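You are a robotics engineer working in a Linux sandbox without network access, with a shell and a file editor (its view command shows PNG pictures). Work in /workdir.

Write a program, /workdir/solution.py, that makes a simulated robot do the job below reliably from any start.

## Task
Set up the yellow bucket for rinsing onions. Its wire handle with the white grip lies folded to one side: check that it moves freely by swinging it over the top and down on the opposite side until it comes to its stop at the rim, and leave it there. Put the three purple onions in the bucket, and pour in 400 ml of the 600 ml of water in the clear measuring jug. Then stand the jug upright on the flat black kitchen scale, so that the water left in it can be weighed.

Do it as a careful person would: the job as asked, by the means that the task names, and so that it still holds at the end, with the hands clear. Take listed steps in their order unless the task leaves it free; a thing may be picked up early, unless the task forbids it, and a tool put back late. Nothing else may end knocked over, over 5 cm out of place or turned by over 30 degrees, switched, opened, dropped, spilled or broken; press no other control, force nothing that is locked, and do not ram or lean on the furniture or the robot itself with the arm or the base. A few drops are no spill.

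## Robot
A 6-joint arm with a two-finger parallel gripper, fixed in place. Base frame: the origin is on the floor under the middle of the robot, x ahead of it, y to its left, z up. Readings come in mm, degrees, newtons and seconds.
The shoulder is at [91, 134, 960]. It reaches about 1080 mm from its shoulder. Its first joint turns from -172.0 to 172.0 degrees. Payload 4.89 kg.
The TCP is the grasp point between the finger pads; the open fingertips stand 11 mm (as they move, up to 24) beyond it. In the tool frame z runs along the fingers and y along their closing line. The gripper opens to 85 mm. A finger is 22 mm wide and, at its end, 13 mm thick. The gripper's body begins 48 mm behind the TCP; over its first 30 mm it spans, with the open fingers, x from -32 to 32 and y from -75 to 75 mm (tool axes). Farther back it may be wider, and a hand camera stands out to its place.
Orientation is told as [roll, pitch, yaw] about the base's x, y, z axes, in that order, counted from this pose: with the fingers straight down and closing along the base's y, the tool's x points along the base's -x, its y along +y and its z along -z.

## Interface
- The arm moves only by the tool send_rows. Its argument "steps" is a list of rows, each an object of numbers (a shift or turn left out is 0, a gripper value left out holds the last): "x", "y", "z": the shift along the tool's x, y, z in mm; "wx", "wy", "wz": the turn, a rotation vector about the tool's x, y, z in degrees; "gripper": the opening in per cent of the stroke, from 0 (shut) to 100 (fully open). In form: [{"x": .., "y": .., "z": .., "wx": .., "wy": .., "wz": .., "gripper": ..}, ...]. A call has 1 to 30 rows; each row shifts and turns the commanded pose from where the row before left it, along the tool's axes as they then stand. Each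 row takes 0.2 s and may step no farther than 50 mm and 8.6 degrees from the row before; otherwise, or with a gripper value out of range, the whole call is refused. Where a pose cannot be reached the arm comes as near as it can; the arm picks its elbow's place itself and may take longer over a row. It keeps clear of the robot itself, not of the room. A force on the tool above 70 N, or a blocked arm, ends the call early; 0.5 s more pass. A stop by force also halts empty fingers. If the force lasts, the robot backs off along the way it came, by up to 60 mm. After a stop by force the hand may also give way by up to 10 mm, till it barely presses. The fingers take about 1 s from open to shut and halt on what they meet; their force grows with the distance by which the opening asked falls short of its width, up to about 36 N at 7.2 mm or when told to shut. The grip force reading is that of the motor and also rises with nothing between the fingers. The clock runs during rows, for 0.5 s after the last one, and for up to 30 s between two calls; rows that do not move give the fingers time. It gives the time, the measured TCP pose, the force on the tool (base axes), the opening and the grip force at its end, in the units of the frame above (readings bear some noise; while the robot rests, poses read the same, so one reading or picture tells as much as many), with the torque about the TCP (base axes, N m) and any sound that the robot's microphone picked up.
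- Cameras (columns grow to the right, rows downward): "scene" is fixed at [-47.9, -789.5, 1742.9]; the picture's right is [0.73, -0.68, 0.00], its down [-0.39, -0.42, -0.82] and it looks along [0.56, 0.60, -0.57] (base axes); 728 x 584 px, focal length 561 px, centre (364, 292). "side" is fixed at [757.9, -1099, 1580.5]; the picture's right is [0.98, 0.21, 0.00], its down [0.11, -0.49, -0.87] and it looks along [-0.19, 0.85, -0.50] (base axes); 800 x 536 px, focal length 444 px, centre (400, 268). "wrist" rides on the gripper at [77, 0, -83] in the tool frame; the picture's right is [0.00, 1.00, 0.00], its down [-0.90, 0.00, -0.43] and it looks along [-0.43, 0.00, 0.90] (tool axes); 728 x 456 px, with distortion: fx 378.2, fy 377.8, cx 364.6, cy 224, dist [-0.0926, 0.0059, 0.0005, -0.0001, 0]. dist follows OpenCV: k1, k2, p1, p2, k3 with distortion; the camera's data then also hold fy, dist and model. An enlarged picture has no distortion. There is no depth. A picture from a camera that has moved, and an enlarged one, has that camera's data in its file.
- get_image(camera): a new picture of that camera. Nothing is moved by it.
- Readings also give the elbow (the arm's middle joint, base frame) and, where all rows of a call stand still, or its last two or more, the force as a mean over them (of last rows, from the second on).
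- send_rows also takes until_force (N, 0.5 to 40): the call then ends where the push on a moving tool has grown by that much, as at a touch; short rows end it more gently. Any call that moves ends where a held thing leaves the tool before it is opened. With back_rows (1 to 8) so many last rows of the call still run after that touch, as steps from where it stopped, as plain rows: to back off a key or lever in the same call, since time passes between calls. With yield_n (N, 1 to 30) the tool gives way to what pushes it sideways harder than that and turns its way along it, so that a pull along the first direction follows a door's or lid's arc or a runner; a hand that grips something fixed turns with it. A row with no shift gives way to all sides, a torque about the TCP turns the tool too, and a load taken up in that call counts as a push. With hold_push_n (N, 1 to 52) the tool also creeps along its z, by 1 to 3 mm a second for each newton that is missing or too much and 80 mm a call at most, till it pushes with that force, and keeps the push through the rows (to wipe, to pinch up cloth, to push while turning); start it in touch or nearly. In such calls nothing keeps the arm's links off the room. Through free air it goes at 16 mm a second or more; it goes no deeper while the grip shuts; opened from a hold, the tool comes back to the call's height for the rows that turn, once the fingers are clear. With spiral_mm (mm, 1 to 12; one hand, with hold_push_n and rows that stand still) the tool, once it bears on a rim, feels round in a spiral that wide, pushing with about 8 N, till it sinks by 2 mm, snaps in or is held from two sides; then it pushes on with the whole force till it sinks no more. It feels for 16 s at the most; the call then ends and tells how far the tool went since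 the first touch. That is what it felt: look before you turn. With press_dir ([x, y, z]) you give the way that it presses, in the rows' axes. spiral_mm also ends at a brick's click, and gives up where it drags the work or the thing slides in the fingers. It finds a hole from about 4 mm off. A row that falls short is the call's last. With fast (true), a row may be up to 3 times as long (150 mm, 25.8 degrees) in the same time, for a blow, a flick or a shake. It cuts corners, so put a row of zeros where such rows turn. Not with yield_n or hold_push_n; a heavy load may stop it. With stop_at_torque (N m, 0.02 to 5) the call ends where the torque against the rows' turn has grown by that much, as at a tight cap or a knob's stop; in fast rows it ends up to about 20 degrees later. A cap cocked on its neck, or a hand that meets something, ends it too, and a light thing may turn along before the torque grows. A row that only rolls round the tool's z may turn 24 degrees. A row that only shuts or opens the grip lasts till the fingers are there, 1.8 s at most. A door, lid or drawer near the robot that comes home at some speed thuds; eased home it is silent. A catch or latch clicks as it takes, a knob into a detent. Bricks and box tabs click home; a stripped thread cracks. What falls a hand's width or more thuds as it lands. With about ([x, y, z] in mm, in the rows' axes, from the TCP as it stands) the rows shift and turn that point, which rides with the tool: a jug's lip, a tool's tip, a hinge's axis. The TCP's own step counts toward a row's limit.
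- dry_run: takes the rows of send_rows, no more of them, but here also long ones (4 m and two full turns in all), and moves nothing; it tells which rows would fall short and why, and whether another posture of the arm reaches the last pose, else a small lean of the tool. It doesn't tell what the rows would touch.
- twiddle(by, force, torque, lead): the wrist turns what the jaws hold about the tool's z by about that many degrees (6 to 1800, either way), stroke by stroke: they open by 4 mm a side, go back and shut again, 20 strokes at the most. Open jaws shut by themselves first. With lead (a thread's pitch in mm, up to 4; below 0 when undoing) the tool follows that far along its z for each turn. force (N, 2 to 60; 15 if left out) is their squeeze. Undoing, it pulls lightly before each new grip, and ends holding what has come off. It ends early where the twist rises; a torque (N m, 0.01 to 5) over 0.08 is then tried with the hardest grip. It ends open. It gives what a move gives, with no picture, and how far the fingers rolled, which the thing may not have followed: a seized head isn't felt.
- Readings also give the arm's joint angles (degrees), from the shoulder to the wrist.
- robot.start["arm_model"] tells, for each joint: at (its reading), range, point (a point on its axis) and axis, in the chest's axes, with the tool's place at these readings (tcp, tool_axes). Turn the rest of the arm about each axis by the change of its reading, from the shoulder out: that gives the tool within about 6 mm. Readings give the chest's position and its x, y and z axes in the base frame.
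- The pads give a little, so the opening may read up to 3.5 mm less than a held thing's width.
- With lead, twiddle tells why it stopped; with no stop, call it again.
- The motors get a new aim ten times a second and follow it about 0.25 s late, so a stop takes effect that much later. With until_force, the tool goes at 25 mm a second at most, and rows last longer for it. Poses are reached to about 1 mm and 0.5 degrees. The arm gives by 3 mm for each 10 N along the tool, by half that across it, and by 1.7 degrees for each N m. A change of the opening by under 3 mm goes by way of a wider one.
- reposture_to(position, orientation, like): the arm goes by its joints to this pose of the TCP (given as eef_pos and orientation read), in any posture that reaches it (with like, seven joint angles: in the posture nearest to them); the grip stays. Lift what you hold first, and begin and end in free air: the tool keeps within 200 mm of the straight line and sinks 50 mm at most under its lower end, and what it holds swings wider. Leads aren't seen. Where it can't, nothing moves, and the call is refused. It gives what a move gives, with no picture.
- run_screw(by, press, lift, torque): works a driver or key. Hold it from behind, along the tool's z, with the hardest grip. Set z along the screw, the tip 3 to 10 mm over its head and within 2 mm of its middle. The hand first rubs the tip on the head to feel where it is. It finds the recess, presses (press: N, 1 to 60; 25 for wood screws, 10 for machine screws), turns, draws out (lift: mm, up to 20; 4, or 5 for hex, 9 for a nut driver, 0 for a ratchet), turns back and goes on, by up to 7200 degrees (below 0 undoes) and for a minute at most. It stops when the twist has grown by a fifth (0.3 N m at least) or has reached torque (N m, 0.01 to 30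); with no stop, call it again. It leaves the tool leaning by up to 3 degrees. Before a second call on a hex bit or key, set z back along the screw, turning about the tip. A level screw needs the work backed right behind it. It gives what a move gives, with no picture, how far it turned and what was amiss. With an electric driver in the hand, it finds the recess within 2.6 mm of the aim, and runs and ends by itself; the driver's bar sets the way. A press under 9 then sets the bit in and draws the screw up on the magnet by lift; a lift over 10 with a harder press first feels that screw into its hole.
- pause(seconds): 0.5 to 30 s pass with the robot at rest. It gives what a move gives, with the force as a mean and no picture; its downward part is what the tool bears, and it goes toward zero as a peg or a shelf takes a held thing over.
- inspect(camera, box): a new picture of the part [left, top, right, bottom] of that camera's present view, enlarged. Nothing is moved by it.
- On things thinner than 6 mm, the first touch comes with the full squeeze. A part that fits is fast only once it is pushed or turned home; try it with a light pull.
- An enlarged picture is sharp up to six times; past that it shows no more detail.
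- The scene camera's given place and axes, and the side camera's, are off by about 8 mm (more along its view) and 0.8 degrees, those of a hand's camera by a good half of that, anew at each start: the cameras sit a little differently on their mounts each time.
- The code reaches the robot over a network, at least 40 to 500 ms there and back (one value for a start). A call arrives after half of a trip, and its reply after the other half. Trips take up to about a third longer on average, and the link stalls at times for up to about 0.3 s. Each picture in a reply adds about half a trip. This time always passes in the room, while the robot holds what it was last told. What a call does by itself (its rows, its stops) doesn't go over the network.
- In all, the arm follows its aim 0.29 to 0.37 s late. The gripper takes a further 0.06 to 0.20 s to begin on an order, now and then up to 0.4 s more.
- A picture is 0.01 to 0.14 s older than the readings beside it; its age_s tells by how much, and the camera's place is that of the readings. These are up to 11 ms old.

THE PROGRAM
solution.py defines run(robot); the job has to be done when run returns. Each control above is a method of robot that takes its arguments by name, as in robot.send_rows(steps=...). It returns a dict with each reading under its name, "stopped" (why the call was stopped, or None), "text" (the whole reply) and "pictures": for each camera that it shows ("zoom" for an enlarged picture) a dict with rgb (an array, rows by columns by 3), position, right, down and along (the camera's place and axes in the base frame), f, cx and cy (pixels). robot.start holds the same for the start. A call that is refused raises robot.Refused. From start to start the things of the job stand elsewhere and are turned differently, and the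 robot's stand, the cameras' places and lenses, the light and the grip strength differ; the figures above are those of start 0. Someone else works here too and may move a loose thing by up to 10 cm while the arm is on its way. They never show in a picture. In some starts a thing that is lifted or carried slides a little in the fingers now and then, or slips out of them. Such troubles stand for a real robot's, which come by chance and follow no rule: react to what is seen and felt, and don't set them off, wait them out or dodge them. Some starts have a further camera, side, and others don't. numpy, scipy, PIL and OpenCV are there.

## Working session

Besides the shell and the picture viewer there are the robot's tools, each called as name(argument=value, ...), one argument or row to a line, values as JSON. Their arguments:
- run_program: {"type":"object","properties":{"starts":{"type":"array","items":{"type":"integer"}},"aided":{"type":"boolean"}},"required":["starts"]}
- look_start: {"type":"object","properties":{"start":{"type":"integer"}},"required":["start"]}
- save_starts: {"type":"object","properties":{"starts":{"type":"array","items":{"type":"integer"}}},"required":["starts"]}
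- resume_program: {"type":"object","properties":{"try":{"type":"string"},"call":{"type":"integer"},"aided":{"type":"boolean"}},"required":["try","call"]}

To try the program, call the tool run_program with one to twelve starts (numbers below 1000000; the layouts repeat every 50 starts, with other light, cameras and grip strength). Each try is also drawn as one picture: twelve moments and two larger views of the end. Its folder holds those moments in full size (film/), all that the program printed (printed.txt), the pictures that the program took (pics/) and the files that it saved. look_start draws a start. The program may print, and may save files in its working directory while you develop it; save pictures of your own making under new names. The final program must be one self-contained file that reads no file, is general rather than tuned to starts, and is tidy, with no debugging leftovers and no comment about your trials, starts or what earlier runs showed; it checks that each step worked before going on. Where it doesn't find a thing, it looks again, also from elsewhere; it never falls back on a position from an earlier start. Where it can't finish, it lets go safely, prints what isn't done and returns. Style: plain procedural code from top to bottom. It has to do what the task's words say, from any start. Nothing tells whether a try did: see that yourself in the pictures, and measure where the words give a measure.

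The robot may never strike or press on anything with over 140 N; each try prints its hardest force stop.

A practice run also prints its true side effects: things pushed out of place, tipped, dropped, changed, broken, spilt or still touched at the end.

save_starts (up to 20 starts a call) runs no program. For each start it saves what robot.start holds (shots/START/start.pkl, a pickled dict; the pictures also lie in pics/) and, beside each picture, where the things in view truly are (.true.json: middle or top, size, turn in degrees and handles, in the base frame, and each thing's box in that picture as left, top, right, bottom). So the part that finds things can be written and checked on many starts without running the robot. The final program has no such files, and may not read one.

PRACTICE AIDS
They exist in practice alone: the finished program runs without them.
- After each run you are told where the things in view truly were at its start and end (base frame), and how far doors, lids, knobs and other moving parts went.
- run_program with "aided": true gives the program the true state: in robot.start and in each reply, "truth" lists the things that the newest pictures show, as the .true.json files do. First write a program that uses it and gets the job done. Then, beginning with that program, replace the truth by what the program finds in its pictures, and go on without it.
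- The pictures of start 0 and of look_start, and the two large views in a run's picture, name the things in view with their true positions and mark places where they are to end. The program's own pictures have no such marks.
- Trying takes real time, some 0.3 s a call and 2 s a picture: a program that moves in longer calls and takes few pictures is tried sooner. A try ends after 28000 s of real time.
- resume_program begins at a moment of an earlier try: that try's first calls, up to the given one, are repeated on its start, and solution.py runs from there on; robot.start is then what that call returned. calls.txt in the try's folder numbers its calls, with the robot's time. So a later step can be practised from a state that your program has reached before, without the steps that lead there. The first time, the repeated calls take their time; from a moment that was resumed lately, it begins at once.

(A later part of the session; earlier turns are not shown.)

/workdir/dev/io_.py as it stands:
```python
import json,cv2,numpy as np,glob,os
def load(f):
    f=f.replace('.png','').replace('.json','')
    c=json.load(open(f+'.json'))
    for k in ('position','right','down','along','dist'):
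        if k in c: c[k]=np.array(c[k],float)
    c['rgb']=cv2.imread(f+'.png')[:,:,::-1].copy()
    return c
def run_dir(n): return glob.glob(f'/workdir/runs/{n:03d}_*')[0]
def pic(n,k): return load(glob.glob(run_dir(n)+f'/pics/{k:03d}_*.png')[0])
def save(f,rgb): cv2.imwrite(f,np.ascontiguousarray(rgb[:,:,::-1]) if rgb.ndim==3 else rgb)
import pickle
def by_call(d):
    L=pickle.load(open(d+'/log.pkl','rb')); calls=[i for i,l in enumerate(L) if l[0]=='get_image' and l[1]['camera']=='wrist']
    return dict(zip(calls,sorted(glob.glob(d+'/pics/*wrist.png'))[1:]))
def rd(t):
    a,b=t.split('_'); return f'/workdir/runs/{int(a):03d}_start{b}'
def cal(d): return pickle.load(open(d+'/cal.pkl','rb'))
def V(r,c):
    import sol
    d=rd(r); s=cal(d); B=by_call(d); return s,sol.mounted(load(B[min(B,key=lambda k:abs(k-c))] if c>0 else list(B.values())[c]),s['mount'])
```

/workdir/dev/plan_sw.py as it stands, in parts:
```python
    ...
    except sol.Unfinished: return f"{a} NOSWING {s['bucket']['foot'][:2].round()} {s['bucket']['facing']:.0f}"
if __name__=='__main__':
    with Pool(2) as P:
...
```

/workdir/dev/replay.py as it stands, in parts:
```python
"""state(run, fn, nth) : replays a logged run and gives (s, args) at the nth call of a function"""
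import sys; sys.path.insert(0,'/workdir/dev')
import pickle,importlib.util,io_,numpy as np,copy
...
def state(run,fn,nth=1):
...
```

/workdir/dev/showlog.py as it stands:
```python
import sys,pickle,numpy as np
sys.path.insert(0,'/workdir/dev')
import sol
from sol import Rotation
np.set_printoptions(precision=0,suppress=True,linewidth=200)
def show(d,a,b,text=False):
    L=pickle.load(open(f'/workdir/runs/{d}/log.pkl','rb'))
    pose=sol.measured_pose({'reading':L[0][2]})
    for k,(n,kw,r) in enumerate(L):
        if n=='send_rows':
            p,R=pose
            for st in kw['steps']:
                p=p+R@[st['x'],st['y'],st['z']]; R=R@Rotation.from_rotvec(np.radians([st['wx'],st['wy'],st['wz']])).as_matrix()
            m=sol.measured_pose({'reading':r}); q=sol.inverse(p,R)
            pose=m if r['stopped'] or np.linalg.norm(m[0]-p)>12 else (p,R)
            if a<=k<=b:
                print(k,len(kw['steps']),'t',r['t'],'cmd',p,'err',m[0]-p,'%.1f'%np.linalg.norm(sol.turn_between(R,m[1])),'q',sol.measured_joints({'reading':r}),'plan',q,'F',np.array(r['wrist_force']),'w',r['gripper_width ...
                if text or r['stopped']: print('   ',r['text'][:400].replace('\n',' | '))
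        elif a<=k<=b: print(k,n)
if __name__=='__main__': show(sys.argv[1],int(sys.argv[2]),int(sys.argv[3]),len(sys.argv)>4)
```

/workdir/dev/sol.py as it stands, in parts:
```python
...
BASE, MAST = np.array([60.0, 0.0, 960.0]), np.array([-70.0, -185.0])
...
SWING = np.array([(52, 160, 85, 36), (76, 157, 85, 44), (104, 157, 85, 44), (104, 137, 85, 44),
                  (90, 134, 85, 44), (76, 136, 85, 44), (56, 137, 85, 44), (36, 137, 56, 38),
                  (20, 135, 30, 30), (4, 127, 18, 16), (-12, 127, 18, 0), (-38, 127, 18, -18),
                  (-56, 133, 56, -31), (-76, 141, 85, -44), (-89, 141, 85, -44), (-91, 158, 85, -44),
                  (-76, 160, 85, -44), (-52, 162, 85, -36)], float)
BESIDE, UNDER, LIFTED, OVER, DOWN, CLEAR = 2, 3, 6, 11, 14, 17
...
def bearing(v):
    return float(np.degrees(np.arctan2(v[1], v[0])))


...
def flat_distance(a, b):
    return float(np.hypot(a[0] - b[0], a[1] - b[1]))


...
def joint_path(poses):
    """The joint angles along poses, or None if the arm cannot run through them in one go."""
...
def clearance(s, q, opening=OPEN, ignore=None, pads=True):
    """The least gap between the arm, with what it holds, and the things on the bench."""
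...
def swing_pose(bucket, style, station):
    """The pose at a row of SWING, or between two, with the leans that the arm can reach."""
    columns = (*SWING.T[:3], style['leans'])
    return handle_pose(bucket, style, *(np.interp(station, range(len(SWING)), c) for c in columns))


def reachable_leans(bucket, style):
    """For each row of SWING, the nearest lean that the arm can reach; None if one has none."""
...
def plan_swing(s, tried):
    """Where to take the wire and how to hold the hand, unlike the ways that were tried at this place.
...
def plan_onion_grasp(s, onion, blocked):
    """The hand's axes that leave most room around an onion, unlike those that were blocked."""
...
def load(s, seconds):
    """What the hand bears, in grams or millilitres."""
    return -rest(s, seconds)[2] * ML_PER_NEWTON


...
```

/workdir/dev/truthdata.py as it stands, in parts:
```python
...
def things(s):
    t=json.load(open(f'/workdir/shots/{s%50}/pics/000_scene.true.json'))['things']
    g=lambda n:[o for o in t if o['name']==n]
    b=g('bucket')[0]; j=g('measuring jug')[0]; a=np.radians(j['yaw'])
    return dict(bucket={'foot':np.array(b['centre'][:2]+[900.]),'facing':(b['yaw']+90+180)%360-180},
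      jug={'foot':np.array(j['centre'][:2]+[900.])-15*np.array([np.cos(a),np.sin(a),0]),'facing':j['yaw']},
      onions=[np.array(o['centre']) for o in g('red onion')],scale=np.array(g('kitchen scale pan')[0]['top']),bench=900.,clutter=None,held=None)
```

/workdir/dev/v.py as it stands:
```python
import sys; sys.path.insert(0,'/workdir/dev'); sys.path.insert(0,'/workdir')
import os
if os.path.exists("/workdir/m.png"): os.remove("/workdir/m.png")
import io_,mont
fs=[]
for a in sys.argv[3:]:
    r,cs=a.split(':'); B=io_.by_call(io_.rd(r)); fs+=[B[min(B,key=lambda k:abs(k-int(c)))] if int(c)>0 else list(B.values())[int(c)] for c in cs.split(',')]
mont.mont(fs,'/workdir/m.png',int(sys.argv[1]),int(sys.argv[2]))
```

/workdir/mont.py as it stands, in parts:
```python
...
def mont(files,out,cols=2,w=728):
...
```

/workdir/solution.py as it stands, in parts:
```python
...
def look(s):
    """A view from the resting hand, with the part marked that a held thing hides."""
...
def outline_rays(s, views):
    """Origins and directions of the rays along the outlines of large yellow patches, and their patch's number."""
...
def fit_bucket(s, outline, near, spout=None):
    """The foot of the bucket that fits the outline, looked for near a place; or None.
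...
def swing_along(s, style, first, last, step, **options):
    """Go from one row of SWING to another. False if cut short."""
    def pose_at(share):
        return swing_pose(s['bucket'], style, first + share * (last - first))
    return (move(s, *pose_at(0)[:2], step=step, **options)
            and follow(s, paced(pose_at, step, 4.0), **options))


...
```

```bash
cd /workdir && cat dev/truthdata.py; cat > /tmp/a.py <<'EOF'
import sys; sys.path.insert(0,'/workdir/dev')
import pickle,sol,numpy as np,itertools,truthdata
from sol import *
from multiprocessing import Pool
def rep(s,onion):
    blocked=[];out=[]
    for k in range(3):
        try: a=plan_onion_grasp(s,onion,blocked)
        except Unfinished: out.append('none'); break
        path=joint_path([(onion - back * a[:, 2], a) for back in (0, 40, 85, 130)])
        out.append('%.0f/%.0f:%.0f'%(bearing(-a[:,0]),np.degrees(np.arccos(-a[2,2])),min(clearance(s,q,ignore=onion) for q in path))); blocked.append(a)
    return out
def one(st):
    s=truthdata.things(st); r=[]
    s['onions'].sort(key=lambda o:flat_distance(o,BASE))
    while s['onions']:
        o=rep(s,s['onions'][0])
        if o[0]=='none' or float(o[0].split(':')[1])<8: r.append((s['onions'][0][:2].round().tolist(),o))
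        s['onions']=s['onions'][1:]
    return st,r
if __name__=='__main__':
    s,onion=pickle.load(open('/tmp/s437.pkl','rb')); s['jug']['facing']=-92; print(rep(s,s['onions'][0]))
    with Pool(2) as P:
        for st,r in P.imap(one,range(50)):
            if r: print(st,r)
EOF
time python3 /tmp/a.py
```

```text
import json,numpy as np
def things(s):
    t=json.load(open(f'/workdir/shots/{s%50}/pics/000_scene.true.json'))['things']
    g=lambda n:[o for o in t if o['name']==n]
    b=g('bucket')[0]; j=g('measuring jug')[0]; a=np.radians(j['yaw'])
    return dict(bucket={'foot':np.array(b['centre'][:2]+[900.]),'facing':(b['yaw']+90+180)%360-180},
      jug={'foot':np.array(j['centre'][:2]+[900.])-15*np.array([np.cos(a),np.sin(a),0]),'facing':j['yaw']},
      onions=[np.array(o['centre']) for o in g('red onion')],scale=np.array(g('kitchen scale pan')[0]['top']),bench=900.,clutter=None,held=None)
['-135/12:16', '135/0:6', '-135/12:16']multiprocessing.pool.RemoteTraceback: 
"""
Traceback (most recent call last):
  File "/tmp/a.py", line 17, in one
    o=rep(s,s['onions'][0])
  File "/tmp/a.py", line 8, in rep
    try: a=plan_onion_grasp(s,onion,blocked)
           ~~~~~~~~~~~~~~~~^^^^^^^^^^^^^^^^^
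  File "/workdir/dev/sol.py", line 1149, in plan_onion_grasp
    roll, best = measured_joints(s)[5], None
                 ~~~~~~~~~~~~~~~^^^
  File "/workdir/dev/sol.py", line 255, in measured_joints
    return np.delete(np.array(s['reading']['joint angles'], float), 2)
                              ~^^^^^^^^^^^
KeyError: 'reading'
"""

The above exception was the direct cause of the following exception:

Traceback (most recent call last):
  File "/tmp/a.py", line 24, in <module>
    for st,r in P.imap(one,range(50)):
                ~~~~~~^^^^^^^^^^^^^^^
KeyError: 'reading'

real	0m2.079s
user	0m2.103s
sys	0m0.132s
```

```bash
cd /workdir && python3 dev/showlog.py 046_start444 25 68 | grep -v "pause\|get_image" | cut -c1-200; python3 dev/v.py 3 620 46_444:27,31,39,52,56,64
```

```text
25 21 t 60.7 cmd [ 743.  205. 1259.] err [-0. -0. -0.] 0.2 q [-12.  40.  30.  24.  30.  64.] plan [-12.  41.  29.  24.  31.  64.] F [0. 1. 0.] w 84.9 None
28 2 t 63.7 cmd [ 747.  205. 1261.] err [-0. -1.  0.] 0.3 q [-12.  42.  26.  22.  31.  64.] plan [-12.  42.  26.  22.  31.  64.] F [-0.  0.  1.] w 84.9 None
29 14 t 69.5 cmd [ 781.  230. 1152.] err [ 0. -0.  1.] 0.3 q [ -6.  53.  18.  36.  45. 101.] plan [ -6.  52.  19.  36.  45. 101.] F [-0. -0.  1.] w 84.9 None
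32 2 t 72.4 cmd [ 781.  229. 1152.] err [ 0. -0.  1.] 0.4 q [ -6.  52.  19.  36.  45. 101.] plan [ -6.  52.  19.  37.  45. 101.] F [ 0.  0. -0.] w 84.9 None
33 7 t 74.7 cmd [ 762.  233. 1156.] err [ 0. -0. -0.] 0.2 q [ -6.  46.  28.  41.  45. 101.] plan [ -6.  46.  29.  41.  45. 101.] F [-0.  1.  1.] w 84.9 None
34 1 t 75.7 cmd [ 762.  232. 1157.] err [-0.  0.  0.] 0.1 q [ -6.  46.  29.  41.  45. 101.] plan [ -6.  46.  29.  41.  45. 101.] F [ 1.  1. -1.] w 84.9 None
35 22 t 81.0 cmd [ 737.  212. 1246.] err [ 0. -0.  0.] 0.2 q [-11.  44.  25.  18.  33.  67.] plan [-11.  44.  25.  18.  32.  67.] F [-0. -0.  0.] w 84.9 None
36 1 t 82.0 cmd [ 737.  212. 1245.] err [ 0. -1.  0.] 0.4 q [-11.  44.  25.  18.  33.  67.] plan [-11.  44.  26.  18.  32.  67.] F [ 1. -0.  0.] w 84.9 None
37 21 t 87.1 cmd [ 619.  155. 1251.] err [ 1. -0. -0.] 0.3 q [-17.  30.  48.  12.  43.  -3.] plan [-17.  30.  48.  12.  43.  -3.] F [-1.  0.  1.] w 17.5 None
40 4 t 90.5 cmd [ 608.  156. 1252.] err [ 0. -1. -1.] 0.2 q [-17.  29.  50.  12.  43.  -3.] plan [-17.  29.  50.  12.  43.  -3.] F [ 1. -0. -0.] w 17.5 None
41 17 t 95.0 cmd [ 561.  163. 1189.] err [ 1. -0.  0.] 0.3 q [-18.  12.  78.  44.  44. -18.] plan [-18.  12.  78.  43.  44. -18.] F [-0.  0. -0.] w 84.9 None
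42 1 t 96.2 cmd [ 561.  162. 1188.] err [0. 0. 1.] 0.2 q [-18.  12.  78.  43.  44. -18.] plan [-18.  12.  78.  43.  44. -18.] F [ 1. -0. -0.] w 84.9 None
43 17 t 100.5 cmd [ 587.  147. 1268.] err [ 0. -0.  0.] 0.2 q [-20.  22.  58.  14.  40. -20.] plan [-20.  22.  58.  14.  40. -20.] F [-0.  1.  0.] w 84.9 None
44 19 t 105.5 cmd [ 483.  200. 1276.] err [-0.  0.  1.] 0.3 q [  7. -12.  85.  87.  87. -11.] plan [  7. -12.  85.  87.  87. -11.] F [0. 0. 0.] w 84.9 None
47 6 t 109.6 cmd [ 615.  244. 1366.] err [-0.  0.  1.] 0.3 q [ 10.  24.  26.  54.  89. -13.] plan [ 10.  24.  26.  54.  89. -13.] F [ 1. -0. -0.] w 84.9 None
50 21 t 119.0 cmd [ 737.  207. 1262.] err [ 0. -1. -0.] 0.4 q [-12.  44.  22.  16.  32.  63.] plan [-12.  44.  22.  16.  32.  63.] F [-0. -1.  0.] w 84.9 None
53 1 t 121.9 cmd [ 740.  206. 1263.] err [-0.  0.  0.] 0.2 q [-12.  45.  21.  15.  32.  63.] plan [-12.  45.  21.  15.  31.  63.] F [-1. -0. -0.] w 84.9 None
54 15 t 127.8 cmd [ 773.  230. 1152.] err [-0. -0. -0.] 0.2 q [ -6.  49.  24.  39.  45. 101.] plan [ -6.  49.  24.  39.  45. 101.] F [ 1.  0. -0.] w 84.9 None
57 1 t 130.5 cmd [ 772.  231. 1153.] err [ 0.  0. -0.] 0.3 q [ -6.  49.  25.  40.  45. 102.] plan [ -6.  49.  25.  39.  45. 101.] F [-0. -1.  1.] w 84.9 None
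58 7 t 132.8 cmd [ 752.  234. 1157.] err [ 0. -0.  0.] 0.3 q [ -6.  44.  33.  43.  45. 101.] plan [ -6.  44.  33.  42.  45. 101.] F [-1. -0.  0.] w 84.9 None
59 1 t 133.8 cmd [ 752.  235. 1156.] err [ 1. -1. -0.] 0.4 q [ -6.  44.  32.  42.  45. 101.] plan [ -6.  44.  33.  42.  45. 101.] F [-0. -0.  0.] w 84.9 None
60 22 t 139.1 cmd [ 729.  213. 1248.] err [1. 0. 0.] 0.4 q [-11.  46.  21.  12.  33.  66.] plan [-11.  46.  21.  12.  33.  66.] F [ 2. -0. -0.] w 85.1 None
61 1 t 140.1 cmd [ 729.  213. 1247.] err [1. 1. 1.] 0.4 q [-11.  46.  21.  12.  33.  66.] plan [-11.  47.  21.  11.  33.  66.] F [ 0. -1.  1.] w 85.1 None
62 21 t 145.2 cmd [ 609.  155. 1251.] err [ 0.  0. -0.] 0.2 q [-17.  29.  50.  12.  43.  -3.] plan [-17.  29.  50.  12.  43.  -4.] F [-0. -0. -1.] w 18.4 None
65 4 t 148.5 cmd [ 598.  156. 1252.] err [-0.  0. -0.] 0.2 q [-18.  27.  53.  13.  43.  -4.] plan [-17.  27.  52.  13.  43.  -3.] F [-0. -1.  0.] w 18.4 None
66 17 t 153.1 cmd [ 552.  161. 1188.] err [0. 1. 0.] 0.1 q [-18.  11.  79.  43.  44. -18.] plan [-18.  11.  79.  43.  44. -18.] F [ 1.  1. -0.] w 85.0 None
67 1 t 154.1 cmd [ 551.  161. 1188.] err [-0.  1.  1.] 0.3 q [-18.  10.  80.  43.  44. -18.] plan [-18.  11.  80.  43.  44. -19.] F [ 0. -0.  0.] w 85.0 None
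68 17 t 158.4 cmd [ 577.  147. 1268.] err [ 1. -0. -0.] 0.4 q [-21.  20.  60.  15.  40. -20.] plan [-21.  20.  60.  14.  40. -21.] F [-0. -0.  0.] w 85.0 None
```

View /workdir/m.png

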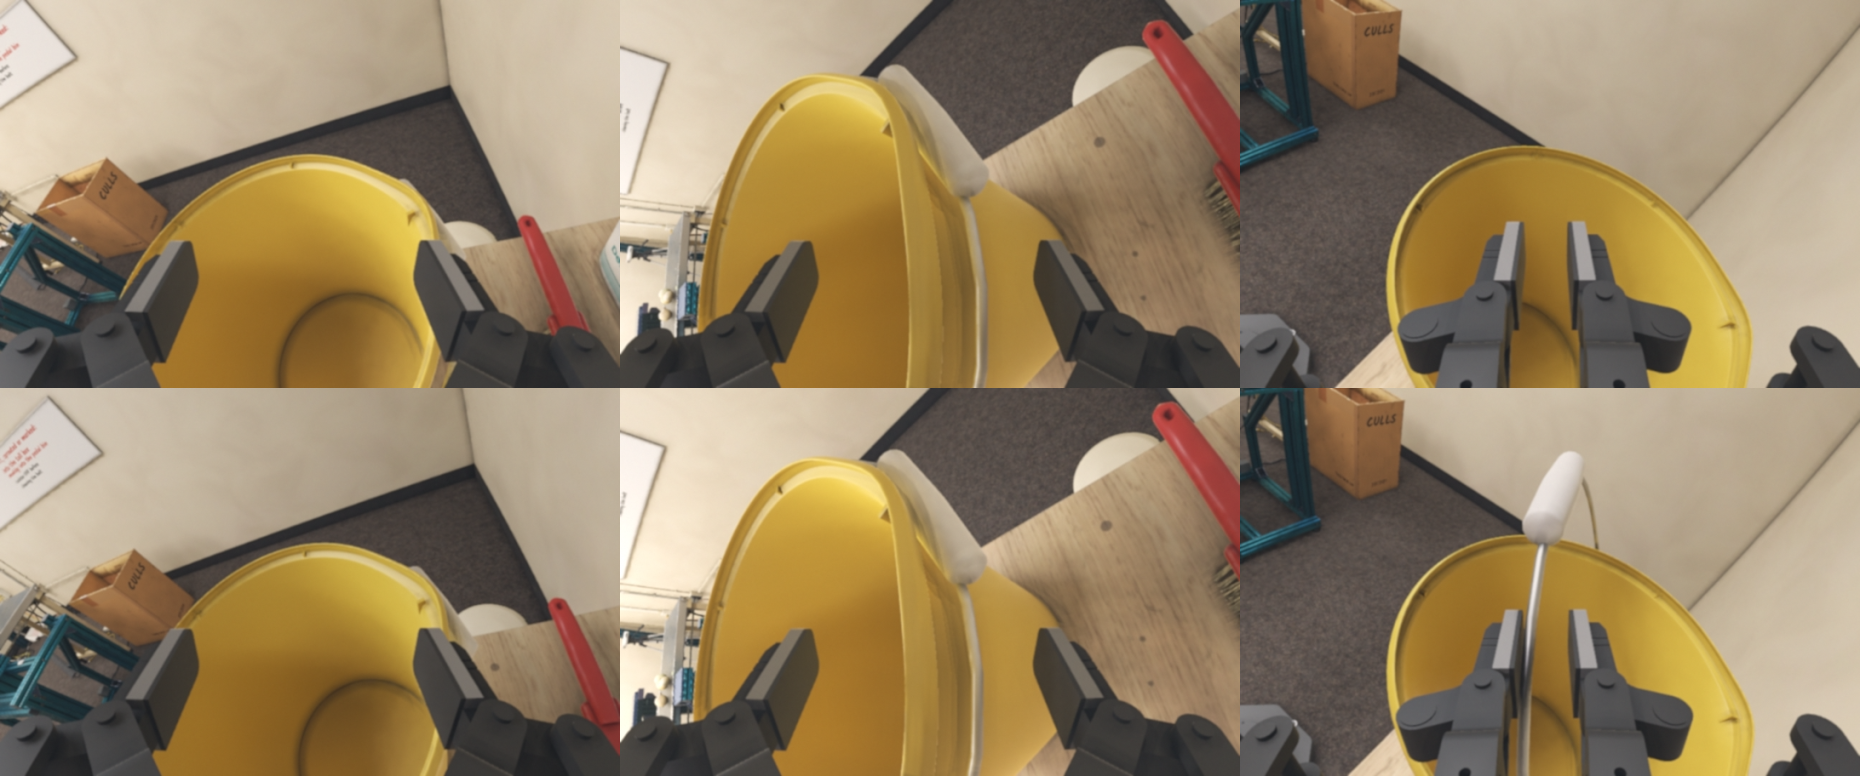

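```bash
cd /workdir && sed -i 's/s=truthdata.things(st); r=\[\]/s=truthdata.things(st); r=[]; s["reading"]={"joint angles":[0]*7}/' /tmp/a.py && python3 /tmp/a.py; cat > /tmp/b.py <<'EOF'
import sys; sys.path.insert(0,'/workdir/dev')
import pickle,sol,numpy as np,itertools,truthdata
from sol import *
from multiprocessing import Pool
def one(st):
    s=truthdata.things(st); p=plan_swing(s,[])
    return st,p['spot'],p['roll'],p['sway'],(p['leans']-SWING[:,3]).astype(int).tolist()
if __name__=='__main__':
    with Pool(2) as P:
        for r in P.imap(one,range(50)):
            if any(r[4][2:8]) or abs(r[3])>=36 or abs(r[1])>30: print(r)
EOF
python3 /tmp/b.py
```

```text
['-135/12:16', '135/0:6', '-135/12:16']
48 [([970.0, -3.0], ['30/36:6', '30/36:6', '-15/24:-18'])]
(0, -30, 1, 36, [0, 0, 0, 0, 0, 0, 0, 0, 0, 0, 0, 0, 0, 0, 0, 0, 0, 0])
(8, -30, 1, 36, [0, 0, 0, 0, 0, 0, 0, -4, 0, 0, 0, 0, 0, 0, 0, 0, 0, 0])
(12, 30, 1, -36, [-8, -8, 0, 0, 0, 0, -8, -12, -8, 0, 0, 0, 0, 0, 0, 0, 0, 0])
(14, -30, 1, 36, [0, 0, 0, 0, 0, 0, 0, 0, 0, 0, 0, 0, 0, 0, 0, 0, 0, 0])
(16, -30, 1, 0, [0, -8, 0, 0, 0, 0, -4, 0, 0, 0, 0, 0, 0, 0, 0, 4, 4, 0])
(23, 30, 1, 0, [0, -4, -4, 0, 0, 0, 0, 0, 0, 0, 0, 0, 0, 0, 0, 0, 0, 0])
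(29, -30, -1, 12, [-4, 0, 0, 0, 0, 0, 0, -4, 0, 0, 0, 0, 0, 0, 0, 0, 0, 0])
(31, -30, 1, 48, [0, 0, 0, 0, 0, 0, 0, -4, 0, 0, 0, 0, 0, 0, 0, 0, 0, 0])
(36, -30, 1, 48, [-4, 0, 0, 0, 0, 0, 0, -8, -4, 0, 0, 0, 0, 0, 0, 0, 0, 0])
(37, 30, 1, -24, [0, -4, 0, 0, 0, 0, -4, -4, 0, 0, 0, 0, 0, 0, 0, 0, 0, 0])
(38, 30, -1, 36, [0, 0, 0, 0, 0, 0, 0, 0, 0, 0, 0, 0, 0, 4, 0, 4, 8, 8])
(41, 30, -1, 36, [0, 0, 0, 0, 0, 0, 0, 0, 0, 0, 0, 0, 0, 4, 0, 4, 8, 8])
(44, -30, 1, 48, [-16, -12, 0, 0, 0, -8, -16, -20, -20, -12, 0, 0, 0, 0, 0, 0, 0, 0])
(46, -30, 1, 36, [0, 0, 0, 0, 0, 0, 0, -4, 0, 0, 0, 0, 0, 0, 0, 0, 0, 0])
(47, 30, -1, 36, [0, 0, 0, 0, 0, 0, 0, 0, 0, 0, 0, 0, 0, 0, 0, 0, 0, 0])
```

```bash
cd /workdir && for d in runs/03[2-9]* runs/04*; do [ -f $d/notes.txt ] && { n=$(grep -c carry_handle_over $d/notes.txt); echo "$(basename $d) $n $(grep plan_swing $d/notes.txt | sed 's/.*-> //; s/  (.*//' | tr '\n' ' ')"; }; done | awk '$2>1 || /sway:-?(36|48)/'; cat dev/clr2.py | head -30
```

```text
033_start105 2 {spot:-30,roll:1,sway:0} {spot:-30,roll:1,sway:24} 
033_start64 1 {spot:-30,roll:1,sway:36} 
033_start67 3 {spot:-30,roll:-1,sway:0} {spot:-30,roll:-1,sway:0} {spot:-30,roll:-1,sway:0} 
037_start112 2 {spot:30,roll:1,sway:-36} {spot:-30,roll:1,sway:48} 
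037_start231 1 {spot:-30,roll:1,sway:48} 
037_start236 1 {spot:-30,roll:1,sway:48} 
037_start238 1 {spot:30,roll:-1,sway:36} 
037_start241 1 {spot:30,roll:-1,sway:36} 
037_start244 1 {spot:38,roll:1,sway:-36} 
037_start246 1 {spot:-30,roll:1,sway:36} 
038_start308 1 {spot:-30,roll:1,sway:36} 
038_start320 2 {spot:30,roll:1,sway:0} {spot:30,roll:1,sway:0} 
040_start358 1 {spot:-30,roll:1,sway:36} 
043_start44 2 {spot:38,roll:1,sway:-36} {spot:-38,roll:1,sway:36} 
044_start36 1 {spot:-30,roll:1,sway:48} 
044_start44 1 {spot:-30,roll:1,sway:48} 
046_start444 2 {spot:-30,roll:1,sway:48} {spot:-30,roll:1,sway:48} 
import sys,pickle,glob,re; sys.path.insert(0,'/workdir/dev')
import numpy as np, sol
from sol import *
out=[]
for d in sorted(sum([glob.glob('/workdir/runs/%03d_*'%int(r)) for r in sys.argv[1:]],[])):
    try: L=pickle.load(open(d+'/log.pkl','rb'))
    except Exception: continue
    N=open(d+'/notes.txt').read().split('\n')
    fits=[(int(l.split()[0]),np.array(eval(l.split('-> ')[1].split('  (')[0]))) for l in N if 'fit_bucket -> [' in l]
    first=[int(l.split()[0]) for l in N if 'see_onion_at' in l]
    if not first: continue
    fits=[f for f in fits if f[0]<first[0]][-1:]+[f for f in fits if f[0]>=first[0]]
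    for (a,fa),(b,fb) in zip(fits,fits[1:]):
        foot=np.array([fa[0],fa[1],900.]); last=None; best=(999,-1,-1); bl=(999,-1,-1)
        for i,(name,kw,rd) in enumerate(L):
            if a<=i<=b and name=='send_rows':
                p,ax=measured_pose({'reading':last})
                for row in kw['steps']:
                    p=p+ax@np.array([row[k] for k in 'xyz']); ax=ax@Rotation.from_rotvec(np.radians([row[k] for k in('wx','wy','wz')])).as_matrix()
                    q=inverse(p,ax)
                    if q is None or flat_distance(p,foot)<100: continue
                    m,rad=body_balls(q,85,True); g=gap_to_bucket(m,{'foot':foot})-rad
                    if g[26:].min()<best[0]: best=(g[26:].min(),26+g[26:].argmin(),i)
                    if g[:26].min()<bl[0]: bl=(g[:26].min(),g[:26].argmin(),i)
            if 'eef_pos' in rd: last=rd
        mv=flat_distance(fa,fb)
        if mv>5 or min(best[0],bl[0])<20: print(d[-12:],a,b,'moved %.1f'%mv,np.round(fb-fa)[:2],'hand %d(%d)@%d'%best,'links %d(%d)@%d'%bl)
```

```bash
cd /workdir && cat > dev/mkexp2.py <<'EOF'
"""usage: mkexp2.py RUN_START fn nth body.py : solution.py for a resume, with S, ARGS as at that call"""
import sys,glob,pickle; sys.path.insert(0,'/workdir/dev'); import replay,os
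c=f'/tmp/st_{sys.argv[1]}_{sys.argv[2]}_{sys.argv[3]}.pkl'
if not os.path.exists(c): pickle.dump(replay.state(sys.argv[1],sys.argv[2],int(sys.argv[3])),open(c,'wb'))
s,a=pickle.load(open(c,'rb')); s['reading']=None; s['clutter']=None
src=''.join(open(f).read() for f in sorted(glob.glob('/workdir/src/*.py')))
st=f'\nimport pickle\nS,ARGS=pickle.loads({pickle.dumps((s,a))!r})\n'
open('/workdir/solution.py','w').write(src+st+open(sys.argv[4]).read()+open('/workdir/dev/logwrap.py').read()); print(s['bucket'],a)
EOF
cat > dev/e9.py <<'EOF'
def run(robot):
    s=S; s['robot'],s['reading']=robot,robot.start; style=ARGS[0]
    import copy
    a=2
    for b in (3,4,4.5,5,5.5,6,7,8):
        swing_along(s,style,a,b,4); a=b
        v=look(s); f=fit_bucket(s,outline_rays(s,[v]),s['bucket']['foot'],s['bucket']['spout'])
        print(b,None if f is None else (f-s['bucket']['foot']).round(1))
EOF
python3 dev/mkexp2.py 46_444 swing_along 2 dev/e9.py
```

```text
{'foot': array([651.10293956, 252.27560586, 899.50429227]), 'spout': np.float64(18.798463230886902), 'facing': np.float64(18.798463230886902)} ({'spot': -30, 'roll': 1, 'sway': 48, 'leans': array([ 20.,  32.,  44.,  44.,  44.,  40.,  28.,  18.,  10.,   8.,   0.,
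       -18., -31., -44., -44., -44., -44., -36.])}, 2, 3, 4)
```

resume_program(
  try="046_start444",
  call=31,
)

```text
start 444: the program ran to its end; ended at 113 s after 32 calls; force stops 0; side effects: none; picture: runs/047_start444/film.png
truly, at the start (base frame, mm): bucket handle middle [776.0, 297.0, 1138.0], turned to -93.0 degrees (shut 93.0, open -93.0); red onion middle [573.0, -120.0, 932.0], turned -125.0 degrees; bucket middle [651.0, 253.0, 1032.0], turned -71.0 degrees; red onion middle [780.0, -232.0, 931.0], turned -167.0 degrees; red onion middle [878.0, -334.0, 926.0], turned -7.0 degrees; measuring jug middle [548.0, -285.0, 972.0], turned 88.0 degrees; kitchen scale pan top [662.0, -550.0, 918.0], turned -90.0 degrees
truly, at the end (base frame, mm): bucket handle middle [767.0, 298.0, 1138.0], turned to -93.0 degrees (shut 93.0, open -93.0); red onion middle [573.0, -120.0, 932.0], turned -125.0 degrees; bucket middle [641.0, 255.0, 1032.0], turned -71.0 degrees; red onion middle [780.0, -232.0, 931.0], turned -167.0 degrees; red onion middle [878.0, -334.0, 926.0], turned -7.0 degrees; measuring jug middle [548.0, -285.0, 972.0], turned 88.0 degrees; kitchen scale pan top [662.0, -550.0, 918.0], turned -90.0 degrees; lid middle [1044.0, 270.0, 1160.0], turned -90.0 degrees; hand brush middle [909.0, 250.0, 939.0], turned -90.0 degrees; scrubbing brush middle [874.0, -17.0, 942.0], turned -90.0 degrees; capped water jug middle [1044.0, 270.0, 1034.0], turned -90.0 degrees
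truly, parts that move: bucket handle turns from 93 (shut) to -93 (open) degrees: -93 at the start, -93 to -65.8 on the way, -93 at the end; kitchen scale tare button slides from 0 (shut) to 2 (open) mm: -0 at the start, -0 to -0 on the way, -0 at the end; spray bottle trigger turns from 0 (shut) to 20 (open) degrees: -0 at the start, -0 to -0 on the way, -0 at the end
3 [2.5 0.  0. ]
4 [-4.7  0.9  0. ]
4.5 [-6.7  1.2  0. ]
5 [-19.8  -0.5   0. ]
5.5 [-22.1  -2.6   0. ]
6 [-8.7  1.6  0. ]
7 [-9.7  2.2  0. ]
8 [-9.7  2.1  0. ]
```

```bash
cd /workdir && ls runs/047_start444/pics | grep wrist.png | tr '\n' ' '; python3 - <<'EOF'
import sys,glob; sys.path.insert(0,'/workdir'); import mont
fs=sorted(glob.glob('/workdir/runs/047_start444/pics/*wrist.png'))[-8:]
mont.mont(fs,'/workdir/m.png',3,620)
EOF
```

```text
041_wrist.png 046_wrist.png 051_wrist.png 056_wrist.png 060_wrist.png 065_wrist.png 070_wrist.png 075_wrist.png 080_wrist.png 
```

View /workdir/m.png

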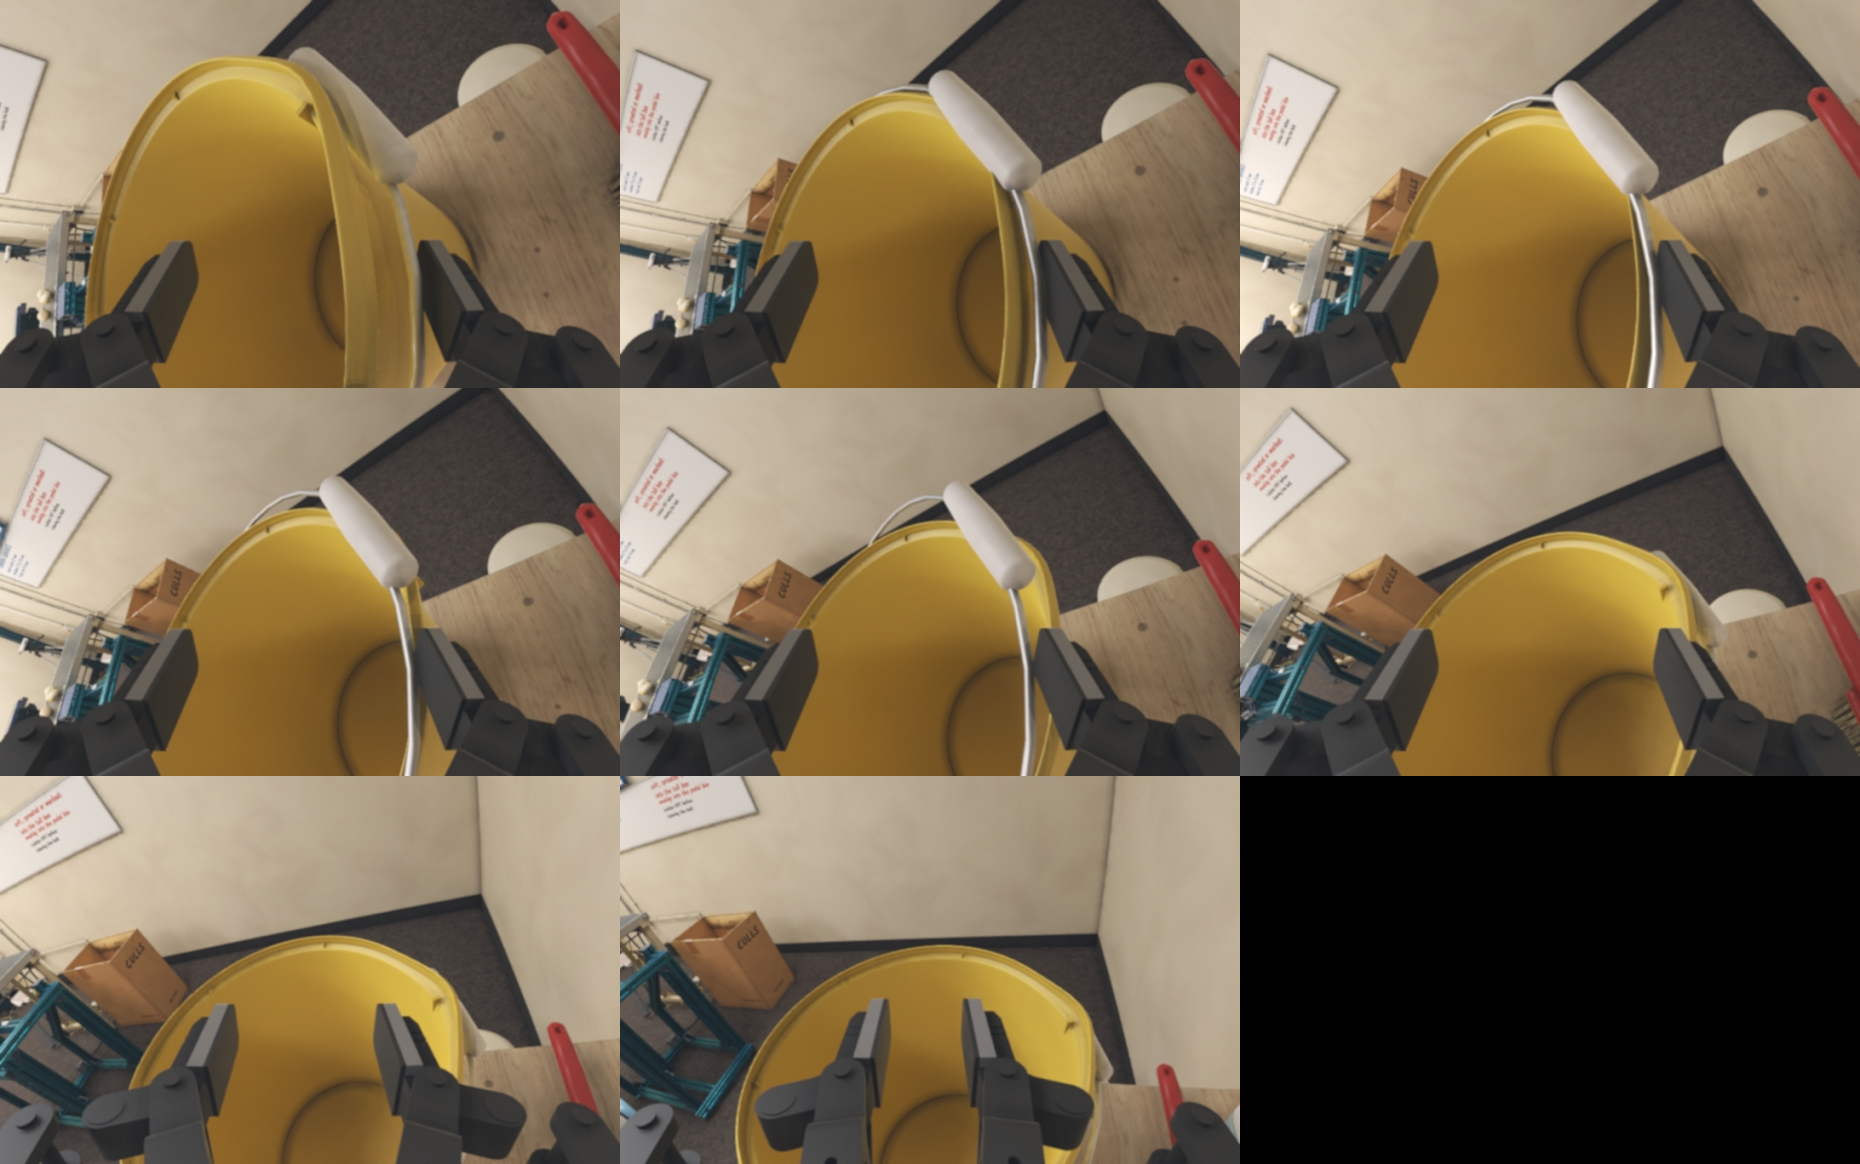

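```bash
cd /workdir && cat > dev/e9.py <<'EOF'
def run(robot):
    s=S; s['robot'],s['reading']=robot,robot.start; style=ARGS[0]
    SWING[6:9,1]=[128,128,128]
    style['leans']=reachable_leans(s['bucket'],style); print(style['leans'])
    a=2
    for b in (3,5,5.5,6,7,8,11):
        swing_along(s,style,a,b,4); a=b
        v=look(s); f=fit_bucket(s,outline_rays(s,[v]),s['bucket']['foot'],s['bucket']['spout'])
        print(b,None if f is None else (f-s['bucket']['foot']).round(1))
EOF
python3 dev/mkexp2.py 46_444 swing_along 2 dev/e9.py
```

```text
{'foot': array([651.10293956, 252.27560586, 899.50429227]), 'spout': np.float64(18.798463230886902), 'facing': np.float64(18.798463230886902)} ({'spot': -30, 'roll': 1, 'sway': 48, 'leans': array([ 20.,  32.,  44.,  44.,  44.,  40.,  28.,  18.,  10.,   8.,   0.,
       -18., -31., -44., -44., -44., -44., -36.])}, 2, 3, 4)
```

resume_program(
  try="046_start444",
  call=31,
)

```text
start 444: the program ran to its end; ended at 114 s after 28 calls; force stops 0; side effects: none; picture: runs/048_start444/film.png
truly, at the start (base frame, mm): bucket handle middle [776.0, 297.0, 1138.0], turned to -93.0 degrees (shut 93.0, open -93.0); red onion middle [573.0, -120.0, 932.0], turned -125.0 degrees; bucket middle [651.0, 253.0, 1032.0], turned -71.0 degrees; red onion middle [780.0, -232.0, 931.0], turned -167.0 degrees; red onion middle [878.0, -334.0, 926.0], turned -7.0 degrees; measuring jug middle [548.0, -285.0, 972.0], turned 88.0 degrees; kitchen scale pan top [662.0, -550.0, 918.0], turned -90.0 degrees
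truly, at the end (base frame, mm): bucket handle middle [760.0, 294.0, 1138.0], turned to -93.0 degrees (shut 93.0, open -93.0); red onion middle [573.0, -120.0, 932.0], turned -125.0 degrees; bucket middle [633.0, 256.0, 1032.0], turned -73.0 degrees; red onion middle [780.0, -232.0, 931.0], turned -167.0 degrees; red onion middle [878.0, -334.0, 926.0], turned -7.0 degrees; measuring jug middle [548.0, -285.0, 972.0], turned 88.0 degrees; kitchen scale pan top [662.0, -550.0, 918.0], turned -90.0 degrees; hand brush middle [909.0, 250.0, 939.0], turned -90.0 degrees; scrubbing brush middle [874.0, -17.0, 942.0], turned -90.0 degrees; lid middle [1044.0, 270.0, 1160.0], turned -90.0 degrees
truly, parts that move: bucket handle turns from 93 (shut) to -93 (open) degrees: -93 at the start, -93 to -42.7 on the way, -93 at the end
[ 20.  32.  44.  44.  44.  36.  32.  18.  10.   4.   0. -18. -31. -44.
 -44. -44. -44. -36.]
3 [ 2.5 -0.2  0. ]
5 [-16.7  -2.4   0. ]
5.5 [-22.5  -2.9   0. ]
6 [-18.    2.4   0. ]
7 [-18.    2.2   0. ]
8 [-18.1   2.3   0. ]
11 [-19.4   1.2   0. ]
```

```bash
cd /workdir && python3 - <<'EOF'
import sys,glob; sys.path.insert(0,'/workdir'); import mont
fs=sorted(glob.glob('/workdir/runs/048_start444/pics/*wrist.png'))[-6:]
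mont.mont(fs,'/workdir/m.png',3,560)
EOF
```

```text
(no output)
```

View /workdir/m.png

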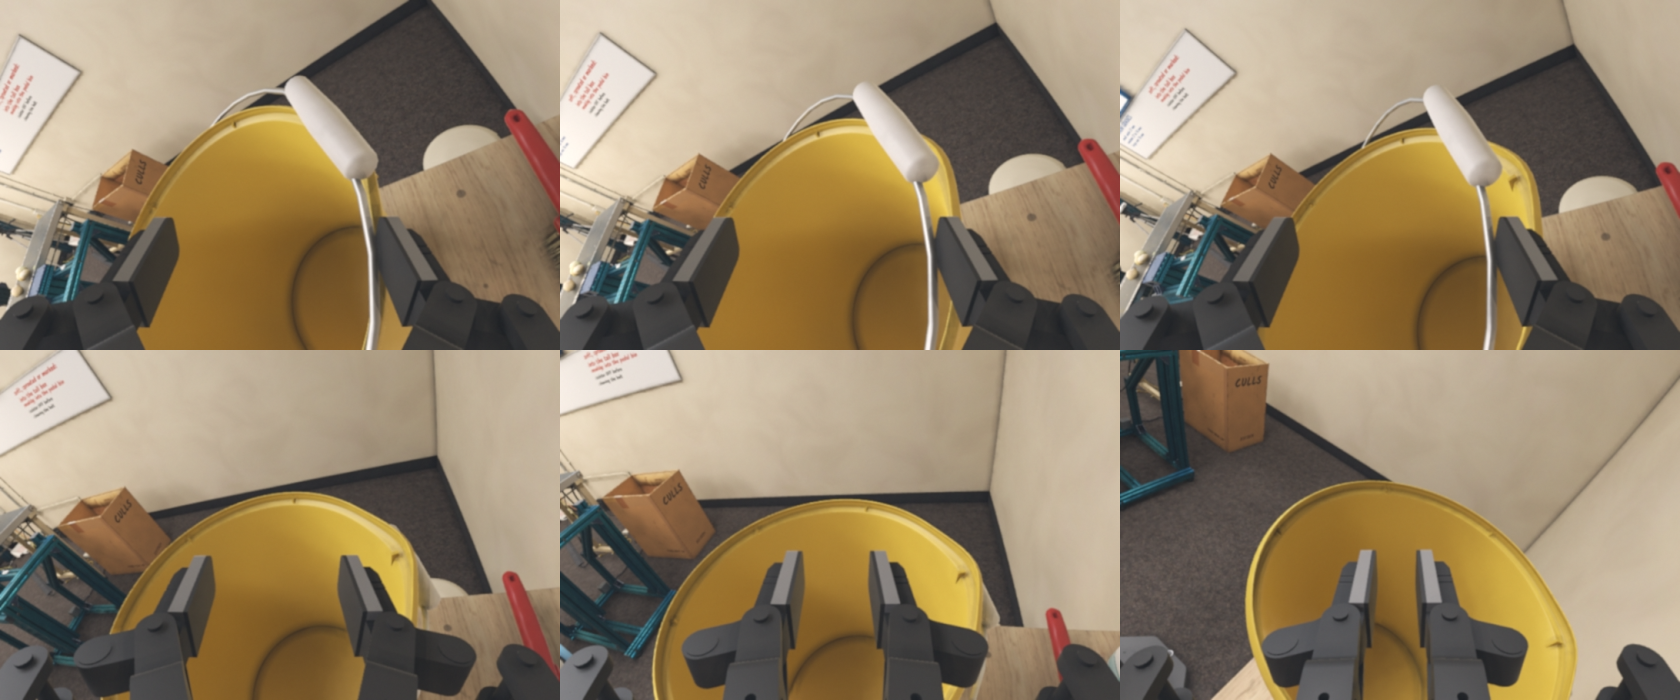

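```bash
cd /workdir && cat > /tmp/b.py <<'EOF'
import sys; sys.path.insert(0,'/workdir/dev')
import pickle,sol,numpy as np,itertools,truthdata
from sol import *
s=truthdata.things(44); b=s['bucket']; out=[]
for spot,side,roll,sway in itertools.product((22,30,38,46,54),(1,-1),(1,-1),range(-72,73,6)):
    st={'spot':side*spot,'roll':roll,'sway':sway,'leans':None}; st['leans']=reachable_leans(b,st)
    if st['leans'] is None: continue
    miss=np.abs(st['leans']-SWING[:,3]); cost=spot**3/3500+miss[UNDER:OVER].mean()+miss.mean()+0.15*abs(sway)
    poses=[swing_pose(b,st,x) for x in np.arange(0,CLEAR+.1,.5)]; path=joint_path(poses)
    g=None if path is None else round(min(clearance(s,q,p[2],pads=False) for q,p in zip(path,poses)))
    out.append((round(cost,1),st['spot'],roll,sway,g,(st['leans']-SWING[:,3]).astype(int).tolist()))
for o in sorted(out,key=lambda o:o[0])[:30]: print(o)
EOF
python3 /tmp/b.py
```

```text
(np.float64(27.1), -30, 1, 72, -23, [-12, 0, 0, 0, 0, 0, -4, -16, -16, -8, 0, 0, 0, 0, 0, 0, 0, 0])
(np.float64(27.2), -22, 1, 72, -26, [-16, -4, 0, 0, 0, 0, -12, -24, -24, -8, 0, 0, 0, 0, 0, 0, 0, 0])
(np.float64(27.7), -30, 1, 66, -15, [-12, 0, 0, 0, 0, 0, -8, -16, -20, -8, 0, 0, 0, 0, 0, 0, 0, 0])
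(np.float64(28.0), -22, 1, 60, -10, [-16, -12, 0, 0, 0, -8, -16, -24, -24, -8, 0, 0, 0, 0, 0, 0, 0, 0])
(np.float64(28.0), -22, 1, 66, -18, [-16, -8, 0, 0, 0, -4, -16, -24, -24, -8, 0, 0, 0, 0, 0, 0, 0, 0])
(np.float64(28.2), -30, 1, 60, -6, [-12, 0, 0, 0, 0, 0, -8, -20, -20, -12, 0, 0, 0, 0, 0, 0, 0, 0])
(np.float64(28.3), -22, -1, -60, None, [-16, -12, 0, 0, 0, -8, -16, -24, -24, -8, 0, -4, 0, 0, 0, 0, 0, 0])
(np.float64(28.5), -30, 1, 54, 2, [-12, -8, 0, 0, 0, 0, -12, -20, -20, -12, 0, 0, 0, 0, 0, 0, 0, 0])
(np.float64(30.2), -22, -1, -66, None, [-16, -8, 0, 0, 0, -4, -16, -24, -24, -8, -12, 0, 0, 0, 0, 0, 0, 0])
(np.float64(30.2), -30, 1, 48, 3, [-16, -12, 0, 0, 0, -8, -16, -20, -20, -12, 0, 0, 0, 0, 0, 0, 0, 0])
(np.float64(30.6), -30, -1, -48, None, [-16, -12, 0, 0, 0, -8, -16, -20, -20, -12, 0, -8, 0, 0, 0, 0, 0, 0])
(np.float64(31.6), -38, 1, 66, -11, [-4, 0, 0, 0, 0, 0, 0, -8, -12, -8, -4, 0, 0, 0, 0, 0, 0, 0])
(np.float64(32.1), -30, -1, -54, None, [-12, -8, 0, 0, 0, 0, -12, -20, -20, -12, -20, 0, 0, 0, 0, 0, 0, 0])
(np.float64(32.2), -30, -1, -72, None, [-12, 0, 0, 0, 0, 0, -4, -36, -24, -8, 0, 0, 0, 0, 0, 0, 0, 0])
(np.float64(32.3), -22, -1, -72, None, [-16, -4, 0, 0, 0, 0, -12, -24, -36, -20, -4, 0, 0, 0, 0, 0, 0, 0])
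(np.float64(32.8), -38, 1, 60, -2, [-4, 0, 0, 0, 0, 0, 0, -12, -16, -12, -4, 0, 0, 0, 0, 0, 0, 0])
(np.float64(33.0), -38, -1, -66, None, [-4, 0, 0, 0, 0, 0, 0, -8, -20, -8, -4, 0, 0, 0, 0, 0, 0, 0])
(np.float64(33.3), -30, -1, -60, None, [-12, 0, 0, 0, 0, 0, -8, -20, -20, -28, -12, 0, 0, 0, 0, 0, 0, 0])
(np.float64(33.4), -30, -1, -66, None, [-12, 0, 0, 0, 0, 0, -8, -16, -36, -20, -4, 0, 0, 0, 0, 0, 0, 0])
(np.float64(33.4), -38, 1, 54, 1, [-4, 0, 0, 0, 0, 0, -4, -16, -16, -12, -4, 0, 0, 0, 0, 0, 0, 0])
(np.float64(33.9), -38, 1, 42, 3, [-12, -8, 0, 0, 0, 0, -12, -16, -20, -12, 0, 0, 0, 0, 0, 0, 0, 0])
(np.float64(34.1), -38, -1, -42, None, [-12, -8, 0, 0, 0, 0, -12, -16, -20, -12, 0, -4, 0, 0, 0, 0, 0, 0])
(np.float64(34.2), -38, 1, 48, 2, [-8, 0, 0, 0, 0, 0, -8, -16, -20, -12, -4, 0, 0, 0, 0, 0, 0, 0])
(np.float64(36.3), -38, -1, -54, None, [-4, 0, 0, 0, 0, 0, -4, -16, -16, -24, -8, 0, 0, 0, 0, 0, 0, 0])
(np.float64(36.3), -38, -1, -48, None, [-8, 0, 0, 0, 0, 0, -8, -16, -20, -12, -16, 0, 0, 0, 0, 0, 0, 0])
(np.float64(36.5), -38, -1, -60, None, [-4, 0, 0, 0, 0, 0, 0, -12, -32, -16, -4, 0, 0, 0, 0, 0, 0, 0])
(np.float64(37.1), -38, 1, 36, 4, [-12, -12, -4, 0, -4, -8, -16, -20, -20, -12, 0, 0, 0, 0, 0, 0, 0, 0])
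(np.float64(37.7), -38, -1, -36, None, [-12, -12, -4, 0, -4, -8, -16, -20, -20, -12, 0, -12, 0, 0, 0, 0, 0, 0])
(np.float64(42.1), -46, 1, 60, 0, [0, 0, 0, 0, 0, 0, 0, -4, -8, -8, -8, -4, 0, 0, 0, 0, 0, 0])
(np.float64(42.6), 38, 1, -36, None, [-12, -16, -8, -4, -4, -8, -16, -20, -20, -16, -8, 0, 4, 8, 0, 4, -12, -12])
```

```bash
cd /workdir && cat > dev/e9.py <<'EOF'
def run(robot):
    s=S; s['robot'],s['reading']=robot,robot.start; style=ARGS[0]
    swing_along(s,style,BESIDE,UNDER,4); swing_along(s,style,UNDER,OVER,9)
    v=look(s); f=fit_bucket(s,outline_rays(s,[v]),s['bucket']['foot'],s['bucket']['spout'])
    print(None if f is None else (f-s['bucket']['foot']).round(1))
EOF
python3 dev/mkexp2.py 46_444 swing_along 2 dev/e9.py
```

```text
{'foot': array([651.10293956, 252.27560586, 899.50429227]), 'spout': np.float64(18.798463230886902), 'facing': np.float64(18.798463230886902)} ({'spot': -30, 'roll': 1, 'sway': 48, 'leans': array([ 20.,  32.,  44.,  44.,  44.,  40.,  28.,  18.,  10.,   8.,   0.,
       -18., -31., -44., -44., -44., -44., -36.])}, 2, 3, 4)
```

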